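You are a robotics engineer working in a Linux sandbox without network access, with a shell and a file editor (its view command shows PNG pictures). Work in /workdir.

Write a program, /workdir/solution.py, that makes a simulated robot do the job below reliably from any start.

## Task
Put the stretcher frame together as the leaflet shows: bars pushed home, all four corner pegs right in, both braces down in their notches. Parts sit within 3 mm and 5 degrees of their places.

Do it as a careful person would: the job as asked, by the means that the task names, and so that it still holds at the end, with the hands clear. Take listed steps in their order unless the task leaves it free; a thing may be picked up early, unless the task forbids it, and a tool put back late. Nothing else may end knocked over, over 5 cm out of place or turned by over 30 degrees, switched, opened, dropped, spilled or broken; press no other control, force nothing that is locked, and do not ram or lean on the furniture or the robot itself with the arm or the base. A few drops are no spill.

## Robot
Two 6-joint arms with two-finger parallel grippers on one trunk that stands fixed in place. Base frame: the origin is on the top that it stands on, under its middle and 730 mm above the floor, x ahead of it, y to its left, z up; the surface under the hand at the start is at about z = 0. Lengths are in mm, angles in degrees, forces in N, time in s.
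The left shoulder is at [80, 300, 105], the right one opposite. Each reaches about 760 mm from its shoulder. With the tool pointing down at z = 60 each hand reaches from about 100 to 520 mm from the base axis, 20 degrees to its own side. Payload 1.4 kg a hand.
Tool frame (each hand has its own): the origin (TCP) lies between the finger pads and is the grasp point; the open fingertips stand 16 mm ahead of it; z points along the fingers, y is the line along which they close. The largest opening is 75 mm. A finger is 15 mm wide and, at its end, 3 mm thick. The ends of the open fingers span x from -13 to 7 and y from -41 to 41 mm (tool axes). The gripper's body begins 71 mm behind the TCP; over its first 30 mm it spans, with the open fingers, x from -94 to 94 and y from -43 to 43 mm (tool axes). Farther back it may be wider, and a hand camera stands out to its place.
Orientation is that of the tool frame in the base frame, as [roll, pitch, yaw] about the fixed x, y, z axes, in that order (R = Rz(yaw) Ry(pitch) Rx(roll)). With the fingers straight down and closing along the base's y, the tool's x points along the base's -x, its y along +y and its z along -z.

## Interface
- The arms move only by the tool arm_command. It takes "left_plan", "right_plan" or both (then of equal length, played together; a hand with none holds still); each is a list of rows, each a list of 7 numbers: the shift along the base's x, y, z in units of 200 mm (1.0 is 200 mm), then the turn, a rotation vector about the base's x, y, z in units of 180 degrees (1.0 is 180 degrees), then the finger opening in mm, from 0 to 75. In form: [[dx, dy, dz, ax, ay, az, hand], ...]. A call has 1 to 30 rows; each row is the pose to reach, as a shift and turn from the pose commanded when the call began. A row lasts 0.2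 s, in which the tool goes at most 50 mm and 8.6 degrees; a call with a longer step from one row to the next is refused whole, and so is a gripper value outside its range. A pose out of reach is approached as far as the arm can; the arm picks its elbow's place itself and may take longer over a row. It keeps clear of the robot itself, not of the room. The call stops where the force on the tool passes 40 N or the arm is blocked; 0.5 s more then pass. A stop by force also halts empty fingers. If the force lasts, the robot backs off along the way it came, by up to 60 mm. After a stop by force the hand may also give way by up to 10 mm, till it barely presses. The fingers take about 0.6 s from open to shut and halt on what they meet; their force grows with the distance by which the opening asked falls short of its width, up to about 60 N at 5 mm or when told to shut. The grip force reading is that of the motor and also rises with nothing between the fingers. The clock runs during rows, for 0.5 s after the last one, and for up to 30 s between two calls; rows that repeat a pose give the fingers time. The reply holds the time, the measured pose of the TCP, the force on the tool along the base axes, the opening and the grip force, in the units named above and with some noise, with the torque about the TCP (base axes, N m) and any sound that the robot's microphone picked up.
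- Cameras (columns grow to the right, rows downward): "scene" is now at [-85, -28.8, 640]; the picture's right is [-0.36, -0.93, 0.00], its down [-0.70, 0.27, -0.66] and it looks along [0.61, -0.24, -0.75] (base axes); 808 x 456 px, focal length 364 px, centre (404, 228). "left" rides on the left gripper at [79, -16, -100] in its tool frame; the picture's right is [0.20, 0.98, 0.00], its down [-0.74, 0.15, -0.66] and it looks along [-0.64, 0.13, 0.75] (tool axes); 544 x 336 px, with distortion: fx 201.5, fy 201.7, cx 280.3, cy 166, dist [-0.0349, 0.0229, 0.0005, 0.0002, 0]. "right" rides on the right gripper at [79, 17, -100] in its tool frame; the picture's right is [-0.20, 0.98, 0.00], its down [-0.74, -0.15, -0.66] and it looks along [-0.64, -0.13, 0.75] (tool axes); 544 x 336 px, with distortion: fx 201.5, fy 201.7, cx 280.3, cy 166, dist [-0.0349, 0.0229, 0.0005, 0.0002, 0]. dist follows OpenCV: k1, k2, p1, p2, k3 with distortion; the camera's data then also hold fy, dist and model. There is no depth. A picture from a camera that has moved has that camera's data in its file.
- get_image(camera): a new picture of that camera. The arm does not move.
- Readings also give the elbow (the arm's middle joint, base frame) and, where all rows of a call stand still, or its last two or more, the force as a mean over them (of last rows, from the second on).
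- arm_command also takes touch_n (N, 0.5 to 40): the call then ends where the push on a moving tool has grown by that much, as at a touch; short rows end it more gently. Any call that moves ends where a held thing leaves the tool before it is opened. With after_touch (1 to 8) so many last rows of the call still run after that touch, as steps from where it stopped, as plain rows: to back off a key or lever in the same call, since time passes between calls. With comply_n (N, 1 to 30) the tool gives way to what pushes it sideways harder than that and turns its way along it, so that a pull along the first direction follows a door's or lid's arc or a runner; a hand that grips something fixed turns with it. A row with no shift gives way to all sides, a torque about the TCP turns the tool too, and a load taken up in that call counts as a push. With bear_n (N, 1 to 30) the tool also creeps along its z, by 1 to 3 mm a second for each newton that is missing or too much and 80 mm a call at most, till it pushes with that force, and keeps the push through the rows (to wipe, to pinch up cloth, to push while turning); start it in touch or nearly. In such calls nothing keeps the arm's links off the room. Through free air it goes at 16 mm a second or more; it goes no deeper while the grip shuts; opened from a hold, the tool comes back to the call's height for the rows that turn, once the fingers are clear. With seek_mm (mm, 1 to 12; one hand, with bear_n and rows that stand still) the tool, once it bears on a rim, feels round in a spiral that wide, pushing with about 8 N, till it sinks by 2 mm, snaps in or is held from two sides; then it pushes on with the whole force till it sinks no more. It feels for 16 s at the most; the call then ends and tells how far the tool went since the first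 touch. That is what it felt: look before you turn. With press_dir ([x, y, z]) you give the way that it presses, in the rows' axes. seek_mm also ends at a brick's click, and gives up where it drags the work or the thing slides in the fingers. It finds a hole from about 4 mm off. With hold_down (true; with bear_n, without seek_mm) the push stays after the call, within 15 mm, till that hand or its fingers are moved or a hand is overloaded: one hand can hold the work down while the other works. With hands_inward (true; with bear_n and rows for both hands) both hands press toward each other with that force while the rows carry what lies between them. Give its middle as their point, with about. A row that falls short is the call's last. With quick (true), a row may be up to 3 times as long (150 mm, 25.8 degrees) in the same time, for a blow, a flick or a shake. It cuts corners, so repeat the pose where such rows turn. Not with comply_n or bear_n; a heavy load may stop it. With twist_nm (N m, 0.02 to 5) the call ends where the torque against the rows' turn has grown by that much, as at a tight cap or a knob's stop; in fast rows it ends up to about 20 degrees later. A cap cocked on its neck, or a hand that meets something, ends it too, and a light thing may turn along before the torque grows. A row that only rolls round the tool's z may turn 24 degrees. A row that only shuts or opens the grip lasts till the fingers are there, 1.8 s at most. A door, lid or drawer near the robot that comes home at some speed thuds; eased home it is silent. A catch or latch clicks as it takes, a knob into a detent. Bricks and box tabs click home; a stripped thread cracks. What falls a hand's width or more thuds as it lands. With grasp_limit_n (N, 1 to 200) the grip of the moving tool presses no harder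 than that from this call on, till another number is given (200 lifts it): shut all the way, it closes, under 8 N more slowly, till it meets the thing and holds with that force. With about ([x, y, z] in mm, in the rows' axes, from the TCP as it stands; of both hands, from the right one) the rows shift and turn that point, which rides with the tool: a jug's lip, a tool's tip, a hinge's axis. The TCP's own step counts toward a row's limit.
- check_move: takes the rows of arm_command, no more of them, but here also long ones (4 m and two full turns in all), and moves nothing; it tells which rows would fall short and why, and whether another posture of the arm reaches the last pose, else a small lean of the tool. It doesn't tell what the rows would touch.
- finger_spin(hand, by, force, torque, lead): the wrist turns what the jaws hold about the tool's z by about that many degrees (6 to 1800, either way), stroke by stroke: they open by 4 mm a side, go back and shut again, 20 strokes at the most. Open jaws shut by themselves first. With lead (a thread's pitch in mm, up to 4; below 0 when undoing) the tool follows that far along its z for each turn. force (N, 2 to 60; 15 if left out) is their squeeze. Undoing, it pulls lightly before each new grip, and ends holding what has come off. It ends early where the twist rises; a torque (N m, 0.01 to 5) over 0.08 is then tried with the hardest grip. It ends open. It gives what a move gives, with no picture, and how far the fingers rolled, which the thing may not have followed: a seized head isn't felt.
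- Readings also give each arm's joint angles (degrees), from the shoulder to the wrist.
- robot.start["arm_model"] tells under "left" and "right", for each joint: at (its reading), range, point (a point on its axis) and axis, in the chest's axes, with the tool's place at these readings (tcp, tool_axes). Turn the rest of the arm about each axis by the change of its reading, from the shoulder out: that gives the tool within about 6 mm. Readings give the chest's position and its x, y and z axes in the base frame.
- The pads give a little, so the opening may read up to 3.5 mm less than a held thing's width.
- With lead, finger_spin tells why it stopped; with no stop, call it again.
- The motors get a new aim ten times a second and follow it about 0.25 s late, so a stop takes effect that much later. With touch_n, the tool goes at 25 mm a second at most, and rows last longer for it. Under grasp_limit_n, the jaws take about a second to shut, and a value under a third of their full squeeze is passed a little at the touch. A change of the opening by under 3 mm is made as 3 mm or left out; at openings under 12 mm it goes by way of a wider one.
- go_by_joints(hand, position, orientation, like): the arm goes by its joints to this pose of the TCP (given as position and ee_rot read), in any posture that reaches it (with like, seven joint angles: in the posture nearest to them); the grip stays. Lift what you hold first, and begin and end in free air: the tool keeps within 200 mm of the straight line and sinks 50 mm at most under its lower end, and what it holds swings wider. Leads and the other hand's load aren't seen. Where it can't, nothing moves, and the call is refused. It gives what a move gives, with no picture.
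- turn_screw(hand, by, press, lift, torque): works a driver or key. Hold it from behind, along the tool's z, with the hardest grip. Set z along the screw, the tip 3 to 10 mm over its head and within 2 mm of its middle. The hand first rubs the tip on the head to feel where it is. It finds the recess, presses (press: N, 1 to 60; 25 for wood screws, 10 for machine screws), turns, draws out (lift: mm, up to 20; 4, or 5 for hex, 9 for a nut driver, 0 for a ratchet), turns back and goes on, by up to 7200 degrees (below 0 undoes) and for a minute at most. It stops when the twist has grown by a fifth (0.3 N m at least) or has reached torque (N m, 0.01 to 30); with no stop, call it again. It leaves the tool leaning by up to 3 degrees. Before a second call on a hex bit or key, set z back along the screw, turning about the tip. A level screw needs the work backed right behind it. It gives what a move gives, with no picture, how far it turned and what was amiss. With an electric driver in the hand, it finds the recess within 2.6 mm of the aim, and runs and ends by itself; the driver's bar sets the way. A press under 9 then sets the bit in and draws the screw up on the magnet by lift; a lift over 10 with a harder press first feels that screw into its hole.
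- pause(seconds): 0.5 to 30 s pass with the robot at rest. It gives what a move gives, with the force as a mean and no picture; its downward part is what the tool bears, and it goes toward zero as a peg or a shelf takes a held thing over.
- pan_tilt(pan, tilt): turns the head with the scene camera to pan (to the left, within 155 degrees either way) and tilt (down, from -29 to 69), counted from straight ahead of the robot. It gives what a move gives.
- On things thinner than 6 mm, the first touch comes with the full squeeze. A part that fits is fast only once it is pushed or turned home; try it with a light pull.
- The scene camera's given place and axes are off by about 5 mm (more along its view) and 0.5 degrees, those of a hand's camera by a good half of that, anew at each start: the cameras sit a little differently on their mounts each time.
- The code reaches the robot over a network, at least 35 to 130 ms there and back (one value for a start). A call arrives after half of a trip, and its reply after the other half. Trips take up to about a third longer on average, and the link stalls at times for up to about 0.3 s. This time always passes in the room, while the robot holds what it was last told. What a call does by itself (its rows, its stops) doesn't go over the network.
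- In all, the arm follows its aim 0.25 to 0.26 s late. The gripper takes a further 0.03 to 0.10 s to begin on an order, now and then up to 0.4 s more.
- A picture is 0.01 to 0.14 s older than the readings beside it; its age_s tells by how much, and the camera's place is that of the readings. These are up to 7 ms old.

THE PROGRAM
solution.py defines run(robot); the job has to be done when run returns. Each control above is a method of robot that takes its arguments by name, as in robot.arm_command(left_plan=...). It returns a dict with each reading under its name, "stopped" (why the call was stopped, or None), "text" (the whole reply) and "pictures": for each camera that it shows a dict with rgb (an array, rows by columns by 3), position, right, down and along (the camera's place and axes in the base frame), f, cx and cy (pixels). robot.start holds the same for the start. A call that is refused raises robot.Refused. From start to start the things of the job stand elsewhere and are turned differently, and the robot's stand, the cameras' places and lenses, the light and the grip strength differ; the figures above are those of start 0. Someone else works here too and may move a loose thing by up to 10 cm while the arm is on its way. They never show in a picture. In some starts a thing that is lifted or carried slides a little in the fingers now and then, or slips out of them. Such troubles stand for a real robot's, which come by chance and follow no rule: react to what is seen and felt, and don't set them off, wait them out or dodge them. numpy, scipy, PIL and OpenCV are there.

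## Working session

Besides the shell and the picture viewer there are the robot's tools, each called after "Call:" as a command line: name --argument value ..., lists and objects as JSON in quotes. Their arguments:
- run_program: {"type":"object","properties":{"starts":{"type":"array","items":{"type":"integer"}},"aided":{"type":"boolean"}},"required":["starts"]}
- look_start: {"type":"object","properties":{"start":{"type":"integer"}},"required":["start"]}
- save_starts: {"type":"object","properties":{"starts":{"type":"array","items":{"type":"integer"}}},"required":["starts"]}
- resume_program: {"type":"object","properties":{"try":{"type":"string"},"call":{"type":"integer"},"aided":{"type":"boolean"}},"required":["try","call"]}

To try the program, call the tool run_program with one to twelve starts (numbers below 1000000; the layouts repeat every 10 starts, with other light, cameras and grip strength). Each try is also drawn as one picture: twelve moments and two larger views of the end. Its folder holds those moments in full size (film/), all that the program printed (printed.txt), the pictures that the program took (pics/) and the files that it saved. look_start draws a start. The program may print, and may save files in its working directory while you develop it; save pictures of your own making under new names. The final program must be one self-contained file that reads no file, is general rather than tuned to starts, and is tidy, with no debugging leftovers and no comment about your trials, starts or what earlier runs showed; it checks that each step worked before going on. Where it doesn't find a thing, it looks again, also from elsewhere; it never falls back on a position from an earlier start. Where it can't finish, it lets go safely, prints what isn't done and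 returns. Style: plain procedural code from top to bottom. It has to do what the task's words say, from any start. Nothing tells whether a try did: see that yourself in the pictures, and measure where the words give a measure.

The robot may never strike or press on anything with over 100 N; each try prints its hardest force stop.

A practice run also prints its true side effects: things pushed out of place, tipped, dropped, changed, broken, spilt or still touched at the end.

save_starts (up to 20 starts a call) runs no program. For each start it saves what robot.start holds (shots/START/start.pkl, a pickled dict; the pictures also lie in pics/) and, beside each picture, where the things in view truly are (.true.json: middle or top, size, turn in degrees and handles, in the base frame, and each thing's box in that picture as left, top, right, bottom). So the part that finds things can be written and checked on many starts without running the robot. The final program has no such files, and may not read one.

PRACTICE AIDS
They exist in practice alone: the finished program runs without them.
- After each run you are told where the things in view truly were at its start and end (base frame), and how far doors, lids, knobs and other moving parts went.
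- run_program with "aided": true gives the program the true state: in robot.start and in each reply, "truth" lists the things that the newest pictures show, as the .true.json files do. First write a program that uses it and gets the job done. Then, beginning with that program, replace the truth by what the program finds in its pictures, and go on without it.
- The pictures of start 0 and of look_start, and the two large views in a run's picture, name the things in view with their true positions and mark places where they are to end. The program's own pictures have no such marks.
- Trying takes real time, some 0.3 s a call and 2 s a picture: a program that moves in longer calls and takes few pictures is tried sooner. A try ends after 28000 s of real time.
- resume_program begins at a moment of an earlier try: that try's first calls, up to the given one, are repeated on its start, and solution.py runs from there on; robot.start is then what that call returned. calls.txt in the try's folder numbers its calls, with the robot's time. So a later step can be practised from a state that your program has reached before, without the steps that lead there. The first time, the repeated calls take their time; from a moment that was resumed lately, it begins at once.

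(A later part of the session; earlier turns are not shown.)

Call:
run_program --starts '[272,221,290,288,235,289,273,226,240,248,244,297]'

```text
start 272: the program ran to its end; ended at 1328 s after 802 calls; force stops 0; side effects: none; picture: runs/067_start272/film.png
truly, at the start (base frame, mm): long stretcher bar middle [254.0, -312.0, 23.0], turned 90.0 degrees; long stretcher bar middle [382.0, -686.0, 23.0], turned -179.0 degrees; short stretcher bar middle [391.0, -536.0, 23.0], turned 88.0 degrees; short stretcher bar middle [368.0, -86.0, 23.0], turned 92.0 degrees; short cross brace middle [381.0, -611.0, 18.0], turned -180.0 degrees; long cross brace middle [377.0, -11.0, 18.0], turned -180.0 degrees; corner peg middle [462.0, 75.0, 32.0], turned 90.0 degrees; corner peg middle [412.0, 75.0, 32.0], turned 90.0 degrees; corner peg middle [362.0, 74.0, 32.0], turned 90.0 degrees; corner peg middle [312.0, 74.0, 32.0], turned 90.0 degrees; work board middle [379.0, -311.0, 6.0], turned 90.0 degrees; peg holder middle [387.0, 74.0, 24.0], turned 90.0 degrees
truly, at the end (base frame, mm): long stretcher bar middle [252.0, -315.0, 23.0], turned 90.0 degrees; long stretcher bar middle [457.0, -315.0, 23.0], turned 90.0 degrees; short stretcher bar middle [355.0, -447.0, 23.0], turned 90.0 degrees; short stretcher bar middle [355.0, -183.0, 23.0], turned 90.0 degrees; short cross brace middle [355.0, -315.0, 28.0], turned 180.0 degrees; long cross brace middle [355.0, -315.0, 28.0], turned 90.0 degrees; corner peg middle [456.0, -447.0, 30.0], turned 27.0 degrees; corner peg middle [457.0, -183.0, 30.0], turned 61.0 degrees; corner peg middle [252.0, -447.0, 30.0], turned 6.0 degrees; corner peg middle [253.0, -183.0, 30.0], turned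 75.0 degrees; peg holder middle [391.0, 75.0, 24.0], turned 91.0 degrees; work board middle [379.0, -311.0, 6.0], turned 90.0 degrees; leaflet middle [45.0, -623.0, 133.0], turned 84.0 degrees
[457] found lb [ 373.   -10.3 -179.7] -> [ 333.1   19.1 -179.9] 12.0 [  9.7 -38.1 -30.9 136.5 -21.3 -15.5]
[801] The frame is together.

start 221: the program ran to its end; ended at 1084 s after 681 calls; force stops 0; side effects: none; picture: runs/067_start221/film.png
truly, at the start (base frame, mm): long stretcher bar middle [251.0, -314.0, 23.0], turned 89.0 degrees; long stretcher bar middle [369.0, -691.0, 23.0], turned 180.0 degrees; short stretcher bar middle [382.0, -542.0, 23.0], turned 87.0 degrees; short stretcher bar middle [371.0, -91.0, 23.0], turned 91.0 degrees; short cross brace middle [371.0, -616.0, 18.0], turned 179.0 degrees; long cross brace middle [382.0, -16.0, 18.0], turned 179.0 degrees; corner peg middle [469.0, 67.0, 32.0], turned 89.0 degrees; corner peg middle [419.0, 68.0, 32.0], turned 89.0 degrees; corner peg middle [369.0, 69.0, 32.0], turned 89.0 degrees; corner peg middle [319.0, 70.0, 32.0], turned 89.0 degrees; work board middle [376.0, -316.0, 6.0], turned 89.0 degrees; peg holder middle [394.0, 68.0, 24.0], turned 89.0 degrees
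truly, at the end (base frame, mm): long stretcher bar middle [252.0, -317.0, 23.0], turned 88.0 degrees; long stretcher bar middle [457.0, -322.0, 23.0], turned 88.0 degrees; short stretcher bar middle [351.0, -451.0, 23.0], turned 89.0 degrees; short stretcher bar middle [359.0, -187.0, 23.0], turned 88.0 degrees; short cross brace middle [355.0, -320.0, 28.0], turned 179.0 degrees; long cross brace middle [355.0, -320.0, 28.0], turned 88.0 degrees; corner peg middle [453.0, -454.0, 30.0], turned 25.0 degrees; corner peg middle [461.0, -190.0, 30.0], turned 58.0 degrees; corner peg middle [249.0, -449.0, 30.0], turned 10.0 degrees; corner peg middle [256.0, -185.0, 30.0], turned 73.0 degrees; peg holder middle [395.0, 70.0, 24.0], turned 89.0 degrees; work board middle [376.0, -316.0, 6.0], turned 89.0 degrees; leaflet middle [24.0, -613.0, 133.0], turned 89.0 degrees
[680] The frame is together.

start 290: the program ran to its end; ended at 1008 s after 597 calls; force stops 0; side effects: none; picture: runs/067_start290/film.png
truly, at the start (base frame, mm): long stretcher bar middle [250.0, -305.0, 23.0], turned 90.0 degrees; long stretcher bar middle [375.0, -680.0, 23.0], turned -179.0 degrees; short stretcher bar middle [385.0, -530.0, 23.0], turned 88.0 degrees; short stretcher bar middle [365.0, -80.0, 23.0], turned 92.0 degrees; short cross brace middle [375.0, -605.0, 18.0], turned 180.0 degrees; long cross brace middle [375.0, -5.0, 18.0], turned 180.0 degrees; corner peg middle [460.0, 80.0, 32.0], turned 90.0 degrees; corner peg middle [410.0, 80.0, 32.0], turned 90.0 degrees; corner peg middle [360.0, 80.0, 32.0], turned 90.0 degrees; corner peg middle [310.0, 80.0, 32.0], turned 90.0 degrees; leaflet middle [17.0, -629.0, 133.0], turned 89.0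 degrees; peg holder middle [385.0, 80.0, 24.0], turned 90.0 degrees; work board middle [375.0, -305.0, 6.0], turned 90.0 degrees
truly, at the end (base frame, mm): long stretcher bar middle [250.0, -306.0, 23.0], turned 90.0 degrees; long stretcher bar middle [454.0, -305.0, 23.0], turned 90.0 degrees; short stretcher bar middle [352.0, -437.0, 23.0], turned 90.0 degrees; short stretcher bar middle [351.0, -174.0, 23.0], turned 90.0 degrees; short cross brace middle [352.0, -306.0, 28.0], turned -180.0 degrees; long cross brace middle [352.0, -306.0, 28.0], turned 90.0 degrees; corner peg middle [455.0, -437.0, 30.0], turned 28.0 degrees; corner peg middle [453.0, -173.0, 30.0], turned 59.0 degrees; corner peg middle [251.0, -438.0, 30.0], turned 5.0 degrees; corner peg middle [249.0, -174.0, 30.0], turned 69.0 degrees; peg holder middle [387.0, 79.0, 24.0], turned 90.0 degrees; work board middle [375.0, -305.0, 6.0], turned 90.0 degrees; leaflet middle [17.0, -629.0, 133.0], turned 89.0 degrees
[596] The frame is together.

start 288: the program ran to its end; ended at 1155 s after 671 calls; force stops 0; side effects: none; picture: runs/067_start288/film.png
truly, at the start (base frame, mm): long stretcher bar middle [296.0, -297.0, 23.0], turned 90.0 degrees; long stretcher bar middle [424.0, -671.0, 23.0], turned -179.0 degrees; short stretcher bar middle [433.0, -521.0, 23.0], turned 88.0 degrees; short stretcher bar middle [410.0, -71.0, 23.0], turned 92.0 degrees; short cross brace middle [424.0, -596.0, 18.0], turned -180.0 degrees; long cross brace middle [419.0, 4.0, 18.0], turned -180.0 degrees; corner peg middle [503.0, 89.0, 32.0], turned 90.0 degrees; corner peg middle [453.0, 89.0, 32.0], turned 90.0 degrees; corner peg middle [403.0, 89.0, 32.0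], turned 90.0 degrees; corner peg middle [353.0, 88.0, 32.0], turned 90.0 degrees; leaflet middle [65.0, -634.0, 133.0], turned 94.0 degrees; peg holder middle [428.0, 89.0, 24.0], turned 90.0 degrees; work board middle [421.0, -296.0, 6.0], turned 90.0 degrees
truly, at the end (base frame, mm): long stretcher bar middle [266.0, -298.0, 23.0], turned 91.0 degrees; long stretcher bar middle [470.0, -296.0, 23.0], turned 91.0 degrees; short stretcher bar middle [369.0, -429.0, 23.0], turned 91.0 degrees; short stretcher bar middle [366.0, -164.0, 23.0], turned 91.0 degrees; short cross brace middle [367.0, -297.0, 28.0], turned -179.0 degrees; long cross brace middle [368.0, -298.0, 28.0], turned 91.0 degrees; corner peg middle [471.0, -428.0, 30.0], turned 31.0 degrees; corner peg middle [468.0, -164.0, 30.0], turned 65.0 degrees; corner peg middle [267.0, -430.0, 30.0], turned 13.0 degrees; corner peg middle [265.0, -166.0, 30.0], turned 75.0 degrees; peg holder middle [433.0, 89.0, 24.0], turned 90.0 degrees; leaflet middle [65.0, -634.0, 133.0], turned 94.0 degrees; work board middle [421.0, -296.0, 6.0], turned 90.0 degrees
[503] found lb [ 430.1    0.5 -179.6] -> [390.8 -53.1 178.6] 12.0 [-229.  -216.7 -227.1  148.8 -153.3  -50.2]
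[670] The frame is together.

start 235: the program ran to its end; ended at 988 s after 581 calls; force stops 0; side effects: none; picture: runs/067_start235/film.png
truly, at the start (base frame, mm): long stretcher bar middle [306.0, -292.0, 23.0], turned 90.0 degrees; long stretcher bar middle [433.0, -666.0, 23.0], turned -179.0 degrees; short stretcher bar middle [442.0, -516.0, 23.0], turned 88.0 degrees; short stretcher bar middle [419.0, -66.0, 23.0], turned 92.0 degrees; short cross brace middle [433.0, -591.0, 18.0], turned -180.0 degrees; long cross brace middle [428.0, 9.0, 18.0], turned -180.0 degrees; corner peg middle [513.0, 94.0, 32.0], turned 90.0 degrees; corner peg middle [463.0, 94.0, 32.0], turned 90.0 degrees; corner peg middle [413.0, 93.0, 32.0], turned 90.0 degrees; corner peg middle [363.0, 93.0, 32.0], turned 90.0 degrees; leaflet middle [83.0, -636.0, 133.0], turned 101.0 degrees; peg holder middle [438.0, 94.0, 24.0], turned 90.0 degrees; work board middle [431.0, -291.0, 6.0], turned 90.0 degrees; tape measure middle [-145.0, -885.0, 33.0], turned -70.0 degrees
truly, at the end (base frame, mm): long stretcher bar middle [276.0, -291.0, 23.0], turned 91.0 degrees; long stretcher bar middle [480.0, -289.0, 23.0], turned 91.0 degrees; short stretcher bar middle [379.0, -422.0, 23.0], turned 91.0 degrees; short stretcher bar middle [377.0, -158.0, 23.0], turned 90.0 degrees; short cross brace middle [378.0, -291.0, 28.0], turned -179.0 degrees; long cross brace middle [378.0, -291.0, 28.0], turned 90.0 degrees; corner peg middle [481.0, -421.0, 30.0], turned 42.0 degrees; corner peg middle [479.0, -157.0, 30.0], turned 69.0 degrees; corner peg middle [277.0, -423.0, 30.0], turned 15.0 degrees; corner peg middle [275.0, -159.0, 30.0],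 turned 76.0 degrees; peg holder middle [441.0, 92.0, 24.0], turned 90.0 degrees; leaflet middle [83.0, -636.0, 133.0], turned 101.0 degrees; work board middle [431.0, -291.0, 6.0], turned 90.0 degrees
[580] The frame is together.

start 289: the program ran to its end; ended at 970 s after 560 calls; force stops 0; side effects: none; picture: runs/067_start289/film.png
truly, at the start (base frame, mm): long stretcher bar middle [250.0, -305.0, 23.0], turned 90.0 degrees; long stretcher bar middle [375.0, -680.0, 23.0], turned -179.0 degrees; short stretcher bar middle [385.0, -530.0, 23.0], turned 88.0 degrees; short stretcher bar middle [365.0, -80.0, 23.0], turned 92.0 degrees; short cross brace middle [375.0, -605.0, 18.0], turned 180.0 degrees; long cross brace middle [375.0, -5.0, 18.0], turned 180.0 degrees; corner peg middle [460.0, 80.0, 32.0], turned 90.0 degrees; corner peg middle [410.0, 80.0, 32.0], turned 90.0 degrees; corner peg middle [360.0, 80.0, 32.0], turned 90.0 degrees; corner peg middle [310.0, 80.0, 32.0], turned 90.0 degrees; leaflet middle [45.0, -662.0, 133.0], turned 88.0 degrees; peg holder middle [385.0, 80.0, 24.0], turned 90.0 degrees; work board middle [375.0, -305.0, 6.0], turned 90.0 degrees
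truly, at the end (base frame, mm): long stretcher bar middle [249.0, -306.0, 23.0], turned 90.0 degrees; long stretcher bar middle [453.0, -306.0, 23.0], turned 90.0 degrees; short stretcher bar middle [351.0, -438.0, 23.0], turned 90.0 degrees; short stretcher bar middle [351.0, -173.0, 23.0], turned 90.0 degrees; short cross brace middle [351.0, -306.0, 28.0], turned -180.0 degrees; long cross brace middle [351.0, -307.0, 28.0], turned 90.0 degrees; corner peg middle [453.0, -438.0, 30.0], turned 28.0 degrees; corner peg middle [453.0, -174.0, 30.0], turned 57.0 degrees; corner peg middle [249.0, -438.0, 30.0], turned 3.0 degrees; corner peg middle [249.0, -174.0, 30.0], turned 69.0 degrees; peg holder middle [387.0, 81.0, 24.0], turned 90.0 degrees; work board middle [375.0, -305.0, 6.0], turned 90.0 degrees; leaflet middle [45.0, -662.0, 133.0], turned 88.0 degrees
[559] The frame is together.

start 273: the program ran to its end; ended at 1138 s after 665 calls; force stops 0; side effects: none; picture: runs/067_start273/film.png
truly, at the start (base frame, mm): long stretcher bar middle [250.0, -305.0, 23.0], turned 90.0 degrees; long stretcher bar middle [375.0, -680.0, 23.0], turned -179.0 degrees; short stretcher bar middle [385.0, -530.0, 23.0], turned 88.0 degrees; short stretcher bar middle [365.0, -80.0, 23.0], turned 92.0 degrees; short cross brace middle [375.0, -605.0, 18.0], turned 180.0 degrees; long cross brace middle [375.0, -5.0, 18.0], turned 180.0 degrees; corner peg middle [460.0, 80.0, 32.0], turned 90.0 degrees; corner peg middle [410.0, 80.0, 32.0], turned 90.0 degrees; corner peg middle [360.0, 80.0, 32.0], turned 90.0 degrees; corner peg middle [310.0, 80.0, 32.0], turned 90.0 degrees; work board middle [375.0, -305.0, 6.0], turned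 90.0 degrees; peg holder middle [385.0, 80.0, 24.0], turned 90.0 degrees
truly, at the end (base frame, mm): long stretcher bar middle [250.0, -310.0, 23.0], turned 90.0 degrees; long stretcher bar middle [455.0, -309.0, 23.0], turned 90.0 degrees; short stretcher bar middle [353.0, -441.0, 23.0], turned 90.0 degrees; short stretcher bar middle [352.0, -177.0, 23.0], turned 90.0 degrees; short cross brace middle [352.0, -310.0, 28.0], turned -180.0 degrees; long cross brace middle [353.0, -310.0, 28.0], turned 90.0 degrees; corner peg middle [455.0, -441.0, 30.0], turned 21.0 degrees; corner peg middle [455.0, -177.0, 30.0], turned 54.0 degrees; corner peg middle [251.0, -441.0, 30.0], turned 10.0 degrees; corner peg middle [250.0, -178.0, 30.0], turned 74.0 degrees; peg holder middle [389.0, 81.0, 24.0], turned 91.0 degrees; work board middle [375.0, -305.0, 6.0], turned 90.0 degrees; leaflet middle [65.0, -661.0, 133.0], turned 95.0 degrees
[537] Trouble: the right arm stopped: what it held has slipped out
[548] found sb [ 357.7 -472.6   -0.6] -> [ 354.  -527.9   -4. ] 12.0 [ 17.5 -33.1 -16.6 -43.6   8.8 -77.2 133.7 -80.  -77.8]
[664] The frame is together.

start 226: the program ran to its end; ended at 1023 s after 628 calls; force stops 0; side effects: none; picture: runs/067_start226/film.png
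truly, at the start (base frame, mm): long stretcher bar middle [249.0, -296.0, 23.0], turned 91.0 degrees; long stretcher bar middle [380.0, -669.0, 23.0], turned -178.0 degrees; short stretcher bar middle [387.0, -519.0, 23.0], turned 89.0 degrees; short stretcher bar middle [360.0, -69.0, 23.0], turned 93.0 degrees; short cross brace middle [379.0, -594.0, 18.0], turned -179.0 degrees; long cross brace middle [369.0, 6.0, 18.0], turned -179.0 degrees; corner peg middle [452.0, 93.0, 32.0], turned 91.0 degrees; corner peg middle [402.0, 92.0, 32.0], turned 91.0 degrees; corner peg middle [352.0, 91.0, 32.0], turned 91.0 degrees; corner peg middle [302.0, 90.0, 32.0], turned 91.0 degrees; work board middle [374.0, -294.0, 6.0], turned 91.0 degrees; peg holder middle [377.0, 91.0, 24.0], turned 91.0 degrees
truly, at the end (base frame, mm): long stretcher bar middle [247.0, -300.0, 23.0], turned 91.0 degrees; long stretcher bar middle [452.0, -298.0, 23.0], turned 91.0 degrees; short stretcher bar middle [350.0, -430.0, 23.0], turned 91.0 degrees; short stretcher bar middle [348.0, -166.0, 23.0], turned 91.0 degrees; short cross brace middle [349.0, -299.0, 28.0], turned -179.0 degrees; long cross brace middle [349.0, -299.0, 28.0], turned 91.0 degrees; corner peg middle [453.0, -429.0, 30.0], turned 27.0 degrees; corner peg middle [450.0, -165.0, 30.0], turned 52.0 degrees; corner peg middle [249.0, -431.0, 30.0], turned 3.0 degrees; corner peg middle [246.0, -167.0, 30.0], turned 72.0 degrees; peg holder middle [381.0, 94.0, 24.0], turned 91.0 degrees; work board middle [374.0, -294.0, 6.0], turned 91.0 degrees; leaflet middle [39.0, -645.0, 133.0], turned 84.0 degrees
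[627] The frame is together.

start 240: the program ran to its end; ended at 1057 s after 650 calls; force stops 0; side effects: none; picture: runs/067_start240/film.png
truly, at the start (base frame, mm): long stretcher bar middle [250.0, -305.0, 23.0], turned 90.0 degrees; long stretcher bar middle [375.0, -680.0, 23.0], turned -179.0 degrees; short stretcher bar middle [385.0, -530.0, 23.0], turned 88.0 degrees; short stretcher bar middle [365.0, -80.0, 23.0], turned 92.0 degrees; short cross brace middle [375.0, -605.0, 18.0], turned 180.0 degrees; long cross brace middle [375.0, -5.0, 18.0], turned 180.0 degrees; corner peg middle [460.0, 80.0, 32.0], turned 90.0 degrees; corner peg middle [410.0, 80.0, 32.0], turned 90.0 degrees; corner peg middle [360.0, 80.0, 32.0], turned 90.0 degrees; corner peg middle [310.0, 80.0, 32.0], turned 90.0 degrees; leaflet middle [17.0, -629.0, 133.0], turned 89.0 degrees; peg holder middle [385.0, 80.0, 24.0], turned 90.0 degrees; work board middle [375.0, -305.0, 6.0], turned 90.0 degrees
truly, at the end (base frame, mm): long stretcher bar middle [248.0, -305.0, 23.0], turned 90.0 degrees; long stretcher bar middle [453.0, -305.0, 23.0], turned 90.0 degrees; short stretcher bar middle [351.0, -437.0, 23.0], turned 90.0 degrees; short stretcher bar middle [351.0, -173.0, 23.0], turned 90.0 degrees; short cross brace middle [351.0, -306.0, 28.0], turned -180.0 degrees; long cross brace middle [351.0, -306.0, 28.0], turned 90.0 degrees; corner peg middle [453.0, -437.0, 30.0], turned 27.0 degrees; corner peg middle [453.0, -173.0, 30.0], turned 60.0 degrees; corner peg middle [249.0, -437.0, 30.0], turned 0.0 degrees; corner peg middle [249.0, -173.0, 30.0], turned 73.0 degrees; peg holder middle [386.0, 80.0, 24.0], turned 90.0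 degrees; work board middle [375.0, -305.0, 6.0], turned 90.0 degrees; leaflet middle [17.0, -629.0, 133.0], turned 89.0 degrees
[75] Trouble: the short bar isn't where it was
[86] found S1 [ 374.  -526.1   -2.3] -> [ 425.4 -508.7   -3.3] 12.0 [-104.8 -134.3 -121.4  119.6  -72.4 -114.8]
[649] The frame is together.

start 248: the program ran to its end; ended at 1056 s after 617 calls; force stops 0; side effects: none; picture: runs/067_start248/film.png
truly, at the start (base frame, mm): long stretcher bar middle [296.0, -297.0, 23.0], turned 90.0 degrees; long stretcher bar middle [424.0, -671.0, 23.0], turned -179.0 degrees; short stretcher bar middle [433.0, -521.0, 23.0], turned 88.0 degrees; short stretcher bar middle [410.0, -71.0, 23.0], turned 92.0 degrees; short cross brace middle [424.0, -596.0, 18.0], turned -180.0 degrees; long cross brace middle [419.0, 4.0, 18.0], turned -180.0 degrees; corner peg middle [503.0, 89.0, 32.0], turned 90.0 degrees; corner peg middle [453.0, 89.0, 32.0], turned 90.0 degrees; corner peg middle [403.0, 89.0, 32.0], turned 90.0 degrees; corner peg middle [353.0, 88.0, 32.0], turned 90.0 degrees; leaflet middle [65.0, -634.0, 133.0], turned 94.0 degrees; peg holder middle [428.0, 89.0, 24.0], turned 90.0 degrees; work board middle [421.0, -296.0, 6.0], turned 90.0 degrees
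truly, at the end (base frame, mm): long stretcher bar middle [295.0, -300.0, 23.0], turned 91.0 degrees; long stretcher bar middle [499.0, -297.0, 23.0], turned 91.0 degrees; short stretcher bar middle [399.0, -430.0, 23.0], turned 91.0 degrees; short stretcher bar middle [395.0, -167.0, 23.0], turned 91.0 degrees; short cross brace middle [397.0, -299.0, 28.0], turned -179.0 degrees; long cross brace middle [397.0, -299.0, 28.0], turned 91.0 degrees; corner peg middle [501.0, -429.0, 30.0], turned 32.0 degrees; corner peg middle [497.0, -165.0, 30.0], turned 66.0 degrees; corner peg middle [297.0, -432.0, 30.0], turned 14.0 degrees; corner peg middle [293.0, -168.0, 30.0], turned 76.0 degrees; peg holder middle [431.0, 90.0, 24.0], turned 90.0 degrees; leaflet middle [65.0, -634.0, 133.0], turned 94.0 degrees; work board middle [421.0, -296.0, 6.0], turned 90.0 degrees
[616] The frame is together.

start 244: the program ran to its end; ended at 946 s after 561 calls; force stops 0; side effects: none; picture: runs/067_start244/film.png
truly, at the start (base frame, mm): long stretcher bar middle [250.0, -305.0, 23.0], turned 90.0 degrees; long stretcher bar middle [375.0, -680.0, 23.0], turned -179.0 degrees; short stretcher bar middle [385.0, -530.0, 23.0], turned 88.0 degrees; short stretcher bar middle [365.0, -80.0, 23.0], turned 92.0 degrees; short cross brace middle [375.0, -605.0, 18.0], turned 180.0 degrees; long cross brace middle [375.0, -5.0, 18.0], turned 180.0 degrees; corner peg middle [460.0, 80.0, 32.0], turned 90.0 degrees; corner peg middle [410.0, 80.0, 32.0], turned 90.0 degrees; corner peg middle [360.0, 80.0, 32.0], turned 90.0 degrees; corner peg middle [310.0, 80.0, 32.0], turned 90.0 degrees; work board middle [375.0, -305.0, 6.0], turned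 90.0 degrees; peg holder middle [385.0, 80.0, 24.0], turned 90.0 degrees
truly, at the end (base frame, mm): long stretcher bar middle [249.0, -305.0, 23.0], turned 90.0 degrees; long stretcher bar middle [453.0, -305.0, 23.0], turned 90.0 degrees; short stretcher bar middle [351.0, -436.0, 23.0], turned 90.0 degrees; short stretcher bar middle [351.0, -172.0, 23.0], turned 90.0 degrees; short cross brace middle [351.0, -305.0, 28.0], turned 180.0 degrees; long cross brace middle [351.0, -306.0, 28.0], turned 90.0 degrees; corner peg middle [453.0, -437.0, 30.0], turned 26.0 degrees; corner peg middle [453.0, -173.0, 30.0], turned 65.0 degrees; corner peg middle [249.0, -437.0, 30.0], turned 4.0 degrees; corner peg middle [249.0, -173.0, 30.0], turned 65.0 degrees; peg holder middle [386.0, 81.0, 24.0], turned 90.0 degrees; work board middle [375.0, -305.0, 6.0], turned 90.0 degrees; leaflet middle [23.0, -642.0, 133.0], turned 96.0 degrees
[560] The frame is together.

start 297: the program ran to its end; ended at 1159 s after 717 calls; force stops 0; side effects: none; picture: runs/067_start297/film.png
truly, at the start (base frame, mm): long stretcher bar middle [247.0, -304.0, 23.0], turned 90.0 degrees; long stretcher bar middle [372.0, -679.0, 23.0], turned -179.0 degrees; short stretcher bar middle [382.0, -529.0, 23.0], turned 88.0 degrees; short stretcher bar middle [363.0, -79.0, 23.0], turned 92.0 degrees; short cross brace middle [372.0, -604.0, 18.0], turned 180.0 degrees; long cross brace middle [373.0, -4.0, 18.0], turned 180.0 degrees; corner peg middle [458.0, 80.0, 32.0], turned 90.0 degrees; corner peg middle [408.0, 81.0, 32.0], turned 90.0 degrees; corner peg middle [358.0, 81.0, 32.0], turned 90.0 degrees; corner peg middle [308.0, 81.0, 32.0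], turned 90.0 degrees; leaflet middle [29.0, -624.0, 133.0], turned 78.0 degrees; peg holder middle [383.0, 81.0, 24.0], turned 90.0 degrees; work board middle [372.0, -304.0, 6.0], turned 90.0 degrees
truly, at the end (base frame, mm): long stretcher bar middle [244.0, -303.0, 23.0], turned 89.0 degrees; long stretcher bar middle [449.0, -305.0, 23.0], turned 89.0 degrees; short stretcher bar middle [345.0, -436.0, 23.0], turned 89.0 degrees; short stretcher bar middle [349.0, -172.0, 23.0], turned 89.0 degrees; short cross brace middle [347.0, -304.0, 28.0], turned 179.0 degrees; long cross brace middle [347.0, -305.0, 28.0], turned 89.0 degrees; corner peg middle [447.0, -437.0, 30.0], turned 26.0 degrees; corner peg middle [451.0, -173.0, 30.0], turned 57.0 degrees; corner peg middle [243.0, -435.0, 30.0], turned 6.0 degrees; corner peg middle [246.0, -171.0, 30.0], turned 73.0 degrees; peg holder middle [387.0, 84.0, 24.0], turned 90.0 degrees; work board middle [372.0, -304.0, 6.0], turned 90.0 degrees; leaflet middle [29.0, -624.0, 133.0], turned 78.0 degrees
[716] The frame is together.
```

```bash
cd /workdir && ./mkfinal; python3 dev/lint.py; awk 'length>132' solution.py; wc -l solution.py; diff -rq src bak/src_062; head -c 3000 solution.py
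```

```text
2061 solution.py
unused global run
default unused true_up most_skew
longest [(132, 1795), (132, 1702), (132, 1523), (132, 1392), (131, 1555), (131, 985), (131, 853), (131, 347), (131, 338), (131, 179), (131, 165), (131, 118), (130, 1985), (130, 1456), (130, 1189), (130, 1102), (130, 410), (130, 4), (129, 1345), (129, 1244), (129, 981), (128, 1595), (128, 365), (128, 363), (128, 299)]
2061 solution.py
"""Puts the stretcher frame together with one arm, in the leaflet's order: bars, corner pegs, braces.

The head's camera finds the board and the parts. After that, the parts' shapes are fitted to each picture of the hand's camera,
which tells both where they are and where the hand truly is. Every step is looked at afterwards, and done again if it didn't work.
Poses are 4 x 4 matrices in the base frame; lengths are in mm and angles in degrees. A "spread" is a pose's covariance.
"""
from contextlib import suppress
from dataclasses import dataclass, replace
from itertools import product
from types import SimpleNamespace

import cv2
import numpy as np
from scipy.spatial.transform import Rotation

X, Y, Z = np.eye(3)


# ---------------------------------------------------------------- poses

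def pose(position=(0, 0, 0), rotation=np.eye(3)):
    T = np.eye(4)
    T[:3, :3], T[:3, 3] = rotation, position
    return T


def turn(axis, degrees):
    return cv2.Rodrigues(np.radians(degrees) * np.asarray(axis, float))[0]


def rotvec(R):
    """The rotation vector of R, in degrees."""
    return np.degrees(Rotation.from_matrix(R).as_rotvec())


def inverse(T):
    return pose(-T[:3, :3].T @ T[:3, 3], T[:3, :3].T)


def place_of(T, points):
    return np.asarray(points, float) @ T[:3, :3].T + T[:3, 3]


def nudged(T, step, pivot=None):
    """T shifted by step[:3] (mm) and turned by step[3:] (degrees) about the pivot."""
    pivot = T[:3, 3] if pivot is None else pivot
    R = turn(step[3:], 1)
    return pose(pivot + R @ (T[:3, 3] - pivot) + step[:3], R @ T[:3, :3])


def lifted(T, mm):
    return pose(mm * Z) @ T


def gap(goal, T):
    """The step that takes T to goal."""
    return np.r_[goal[:3, 3] - T[:3, 3], rotvec(goal[:3, :3] @ T[:3, :3].T)]


def yaw_of(T):
    return np.degrees(np.arctan2(T[1, 0], T[0, 0]))


def flat_pose(x, y, z, yaw):
    return pose((x, y, z), turn(Z, yaw))


def norm(v):
    return float(np.linalg.norm(v))


def unit(v):
    return v / np.linalg.norm(v, axis=-1, keepdims=True)


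# ---------------------------------------------------------------- the parts' shapes
# A part's own frame: x along it, z up from its underside (a peg's: from under its head).

BOARD_TOP, BAR_TOP, BAR_HALF, NOTCH_HALF, NOTCH_FLOOR = 12., 20.5, 17.9, 12.55, 9.5
LONG_HOLE, SHORT_HOLE = 132., 102.
BRACE_TOP, BRACE_HALF, BRACE_SEAT, LAP_HALF, LAP_FLOOR = 10.3, 11.9, 10., 12.6, 4.9
HOLDER_TOP, HEAD_TOP, HEAD_RADIUS, PEG_TIP = 22.5, 11.8, 7.3, np.array([0, 0, -19.3])
SIZES = {"board": (880, 350, BOARD_TOP), "long bar": (300, 36, BAR_TOP), "short bar": (240, 36, BAR_TOP),
         "long brace": (299, 24, BRACE_TOP), "short brace": (238, 24, BRACE_TOP), "holder": (200, 40, HOLDER_TOP),
         "peg": (15, 15, HEAD_TOP)}

# Rough colours, as [log brightness, log red/blue, log green/red].
WOOD, BRACE, GREY = np.array([.15, .45, -.16]), np.array([-.05, .68, -.29]), np.array([0., 0, 0])
GREEN, BROWN, TABLE = np.array([-.85, -.2, .35]), np.array([-1.15, .46, -.29]
```

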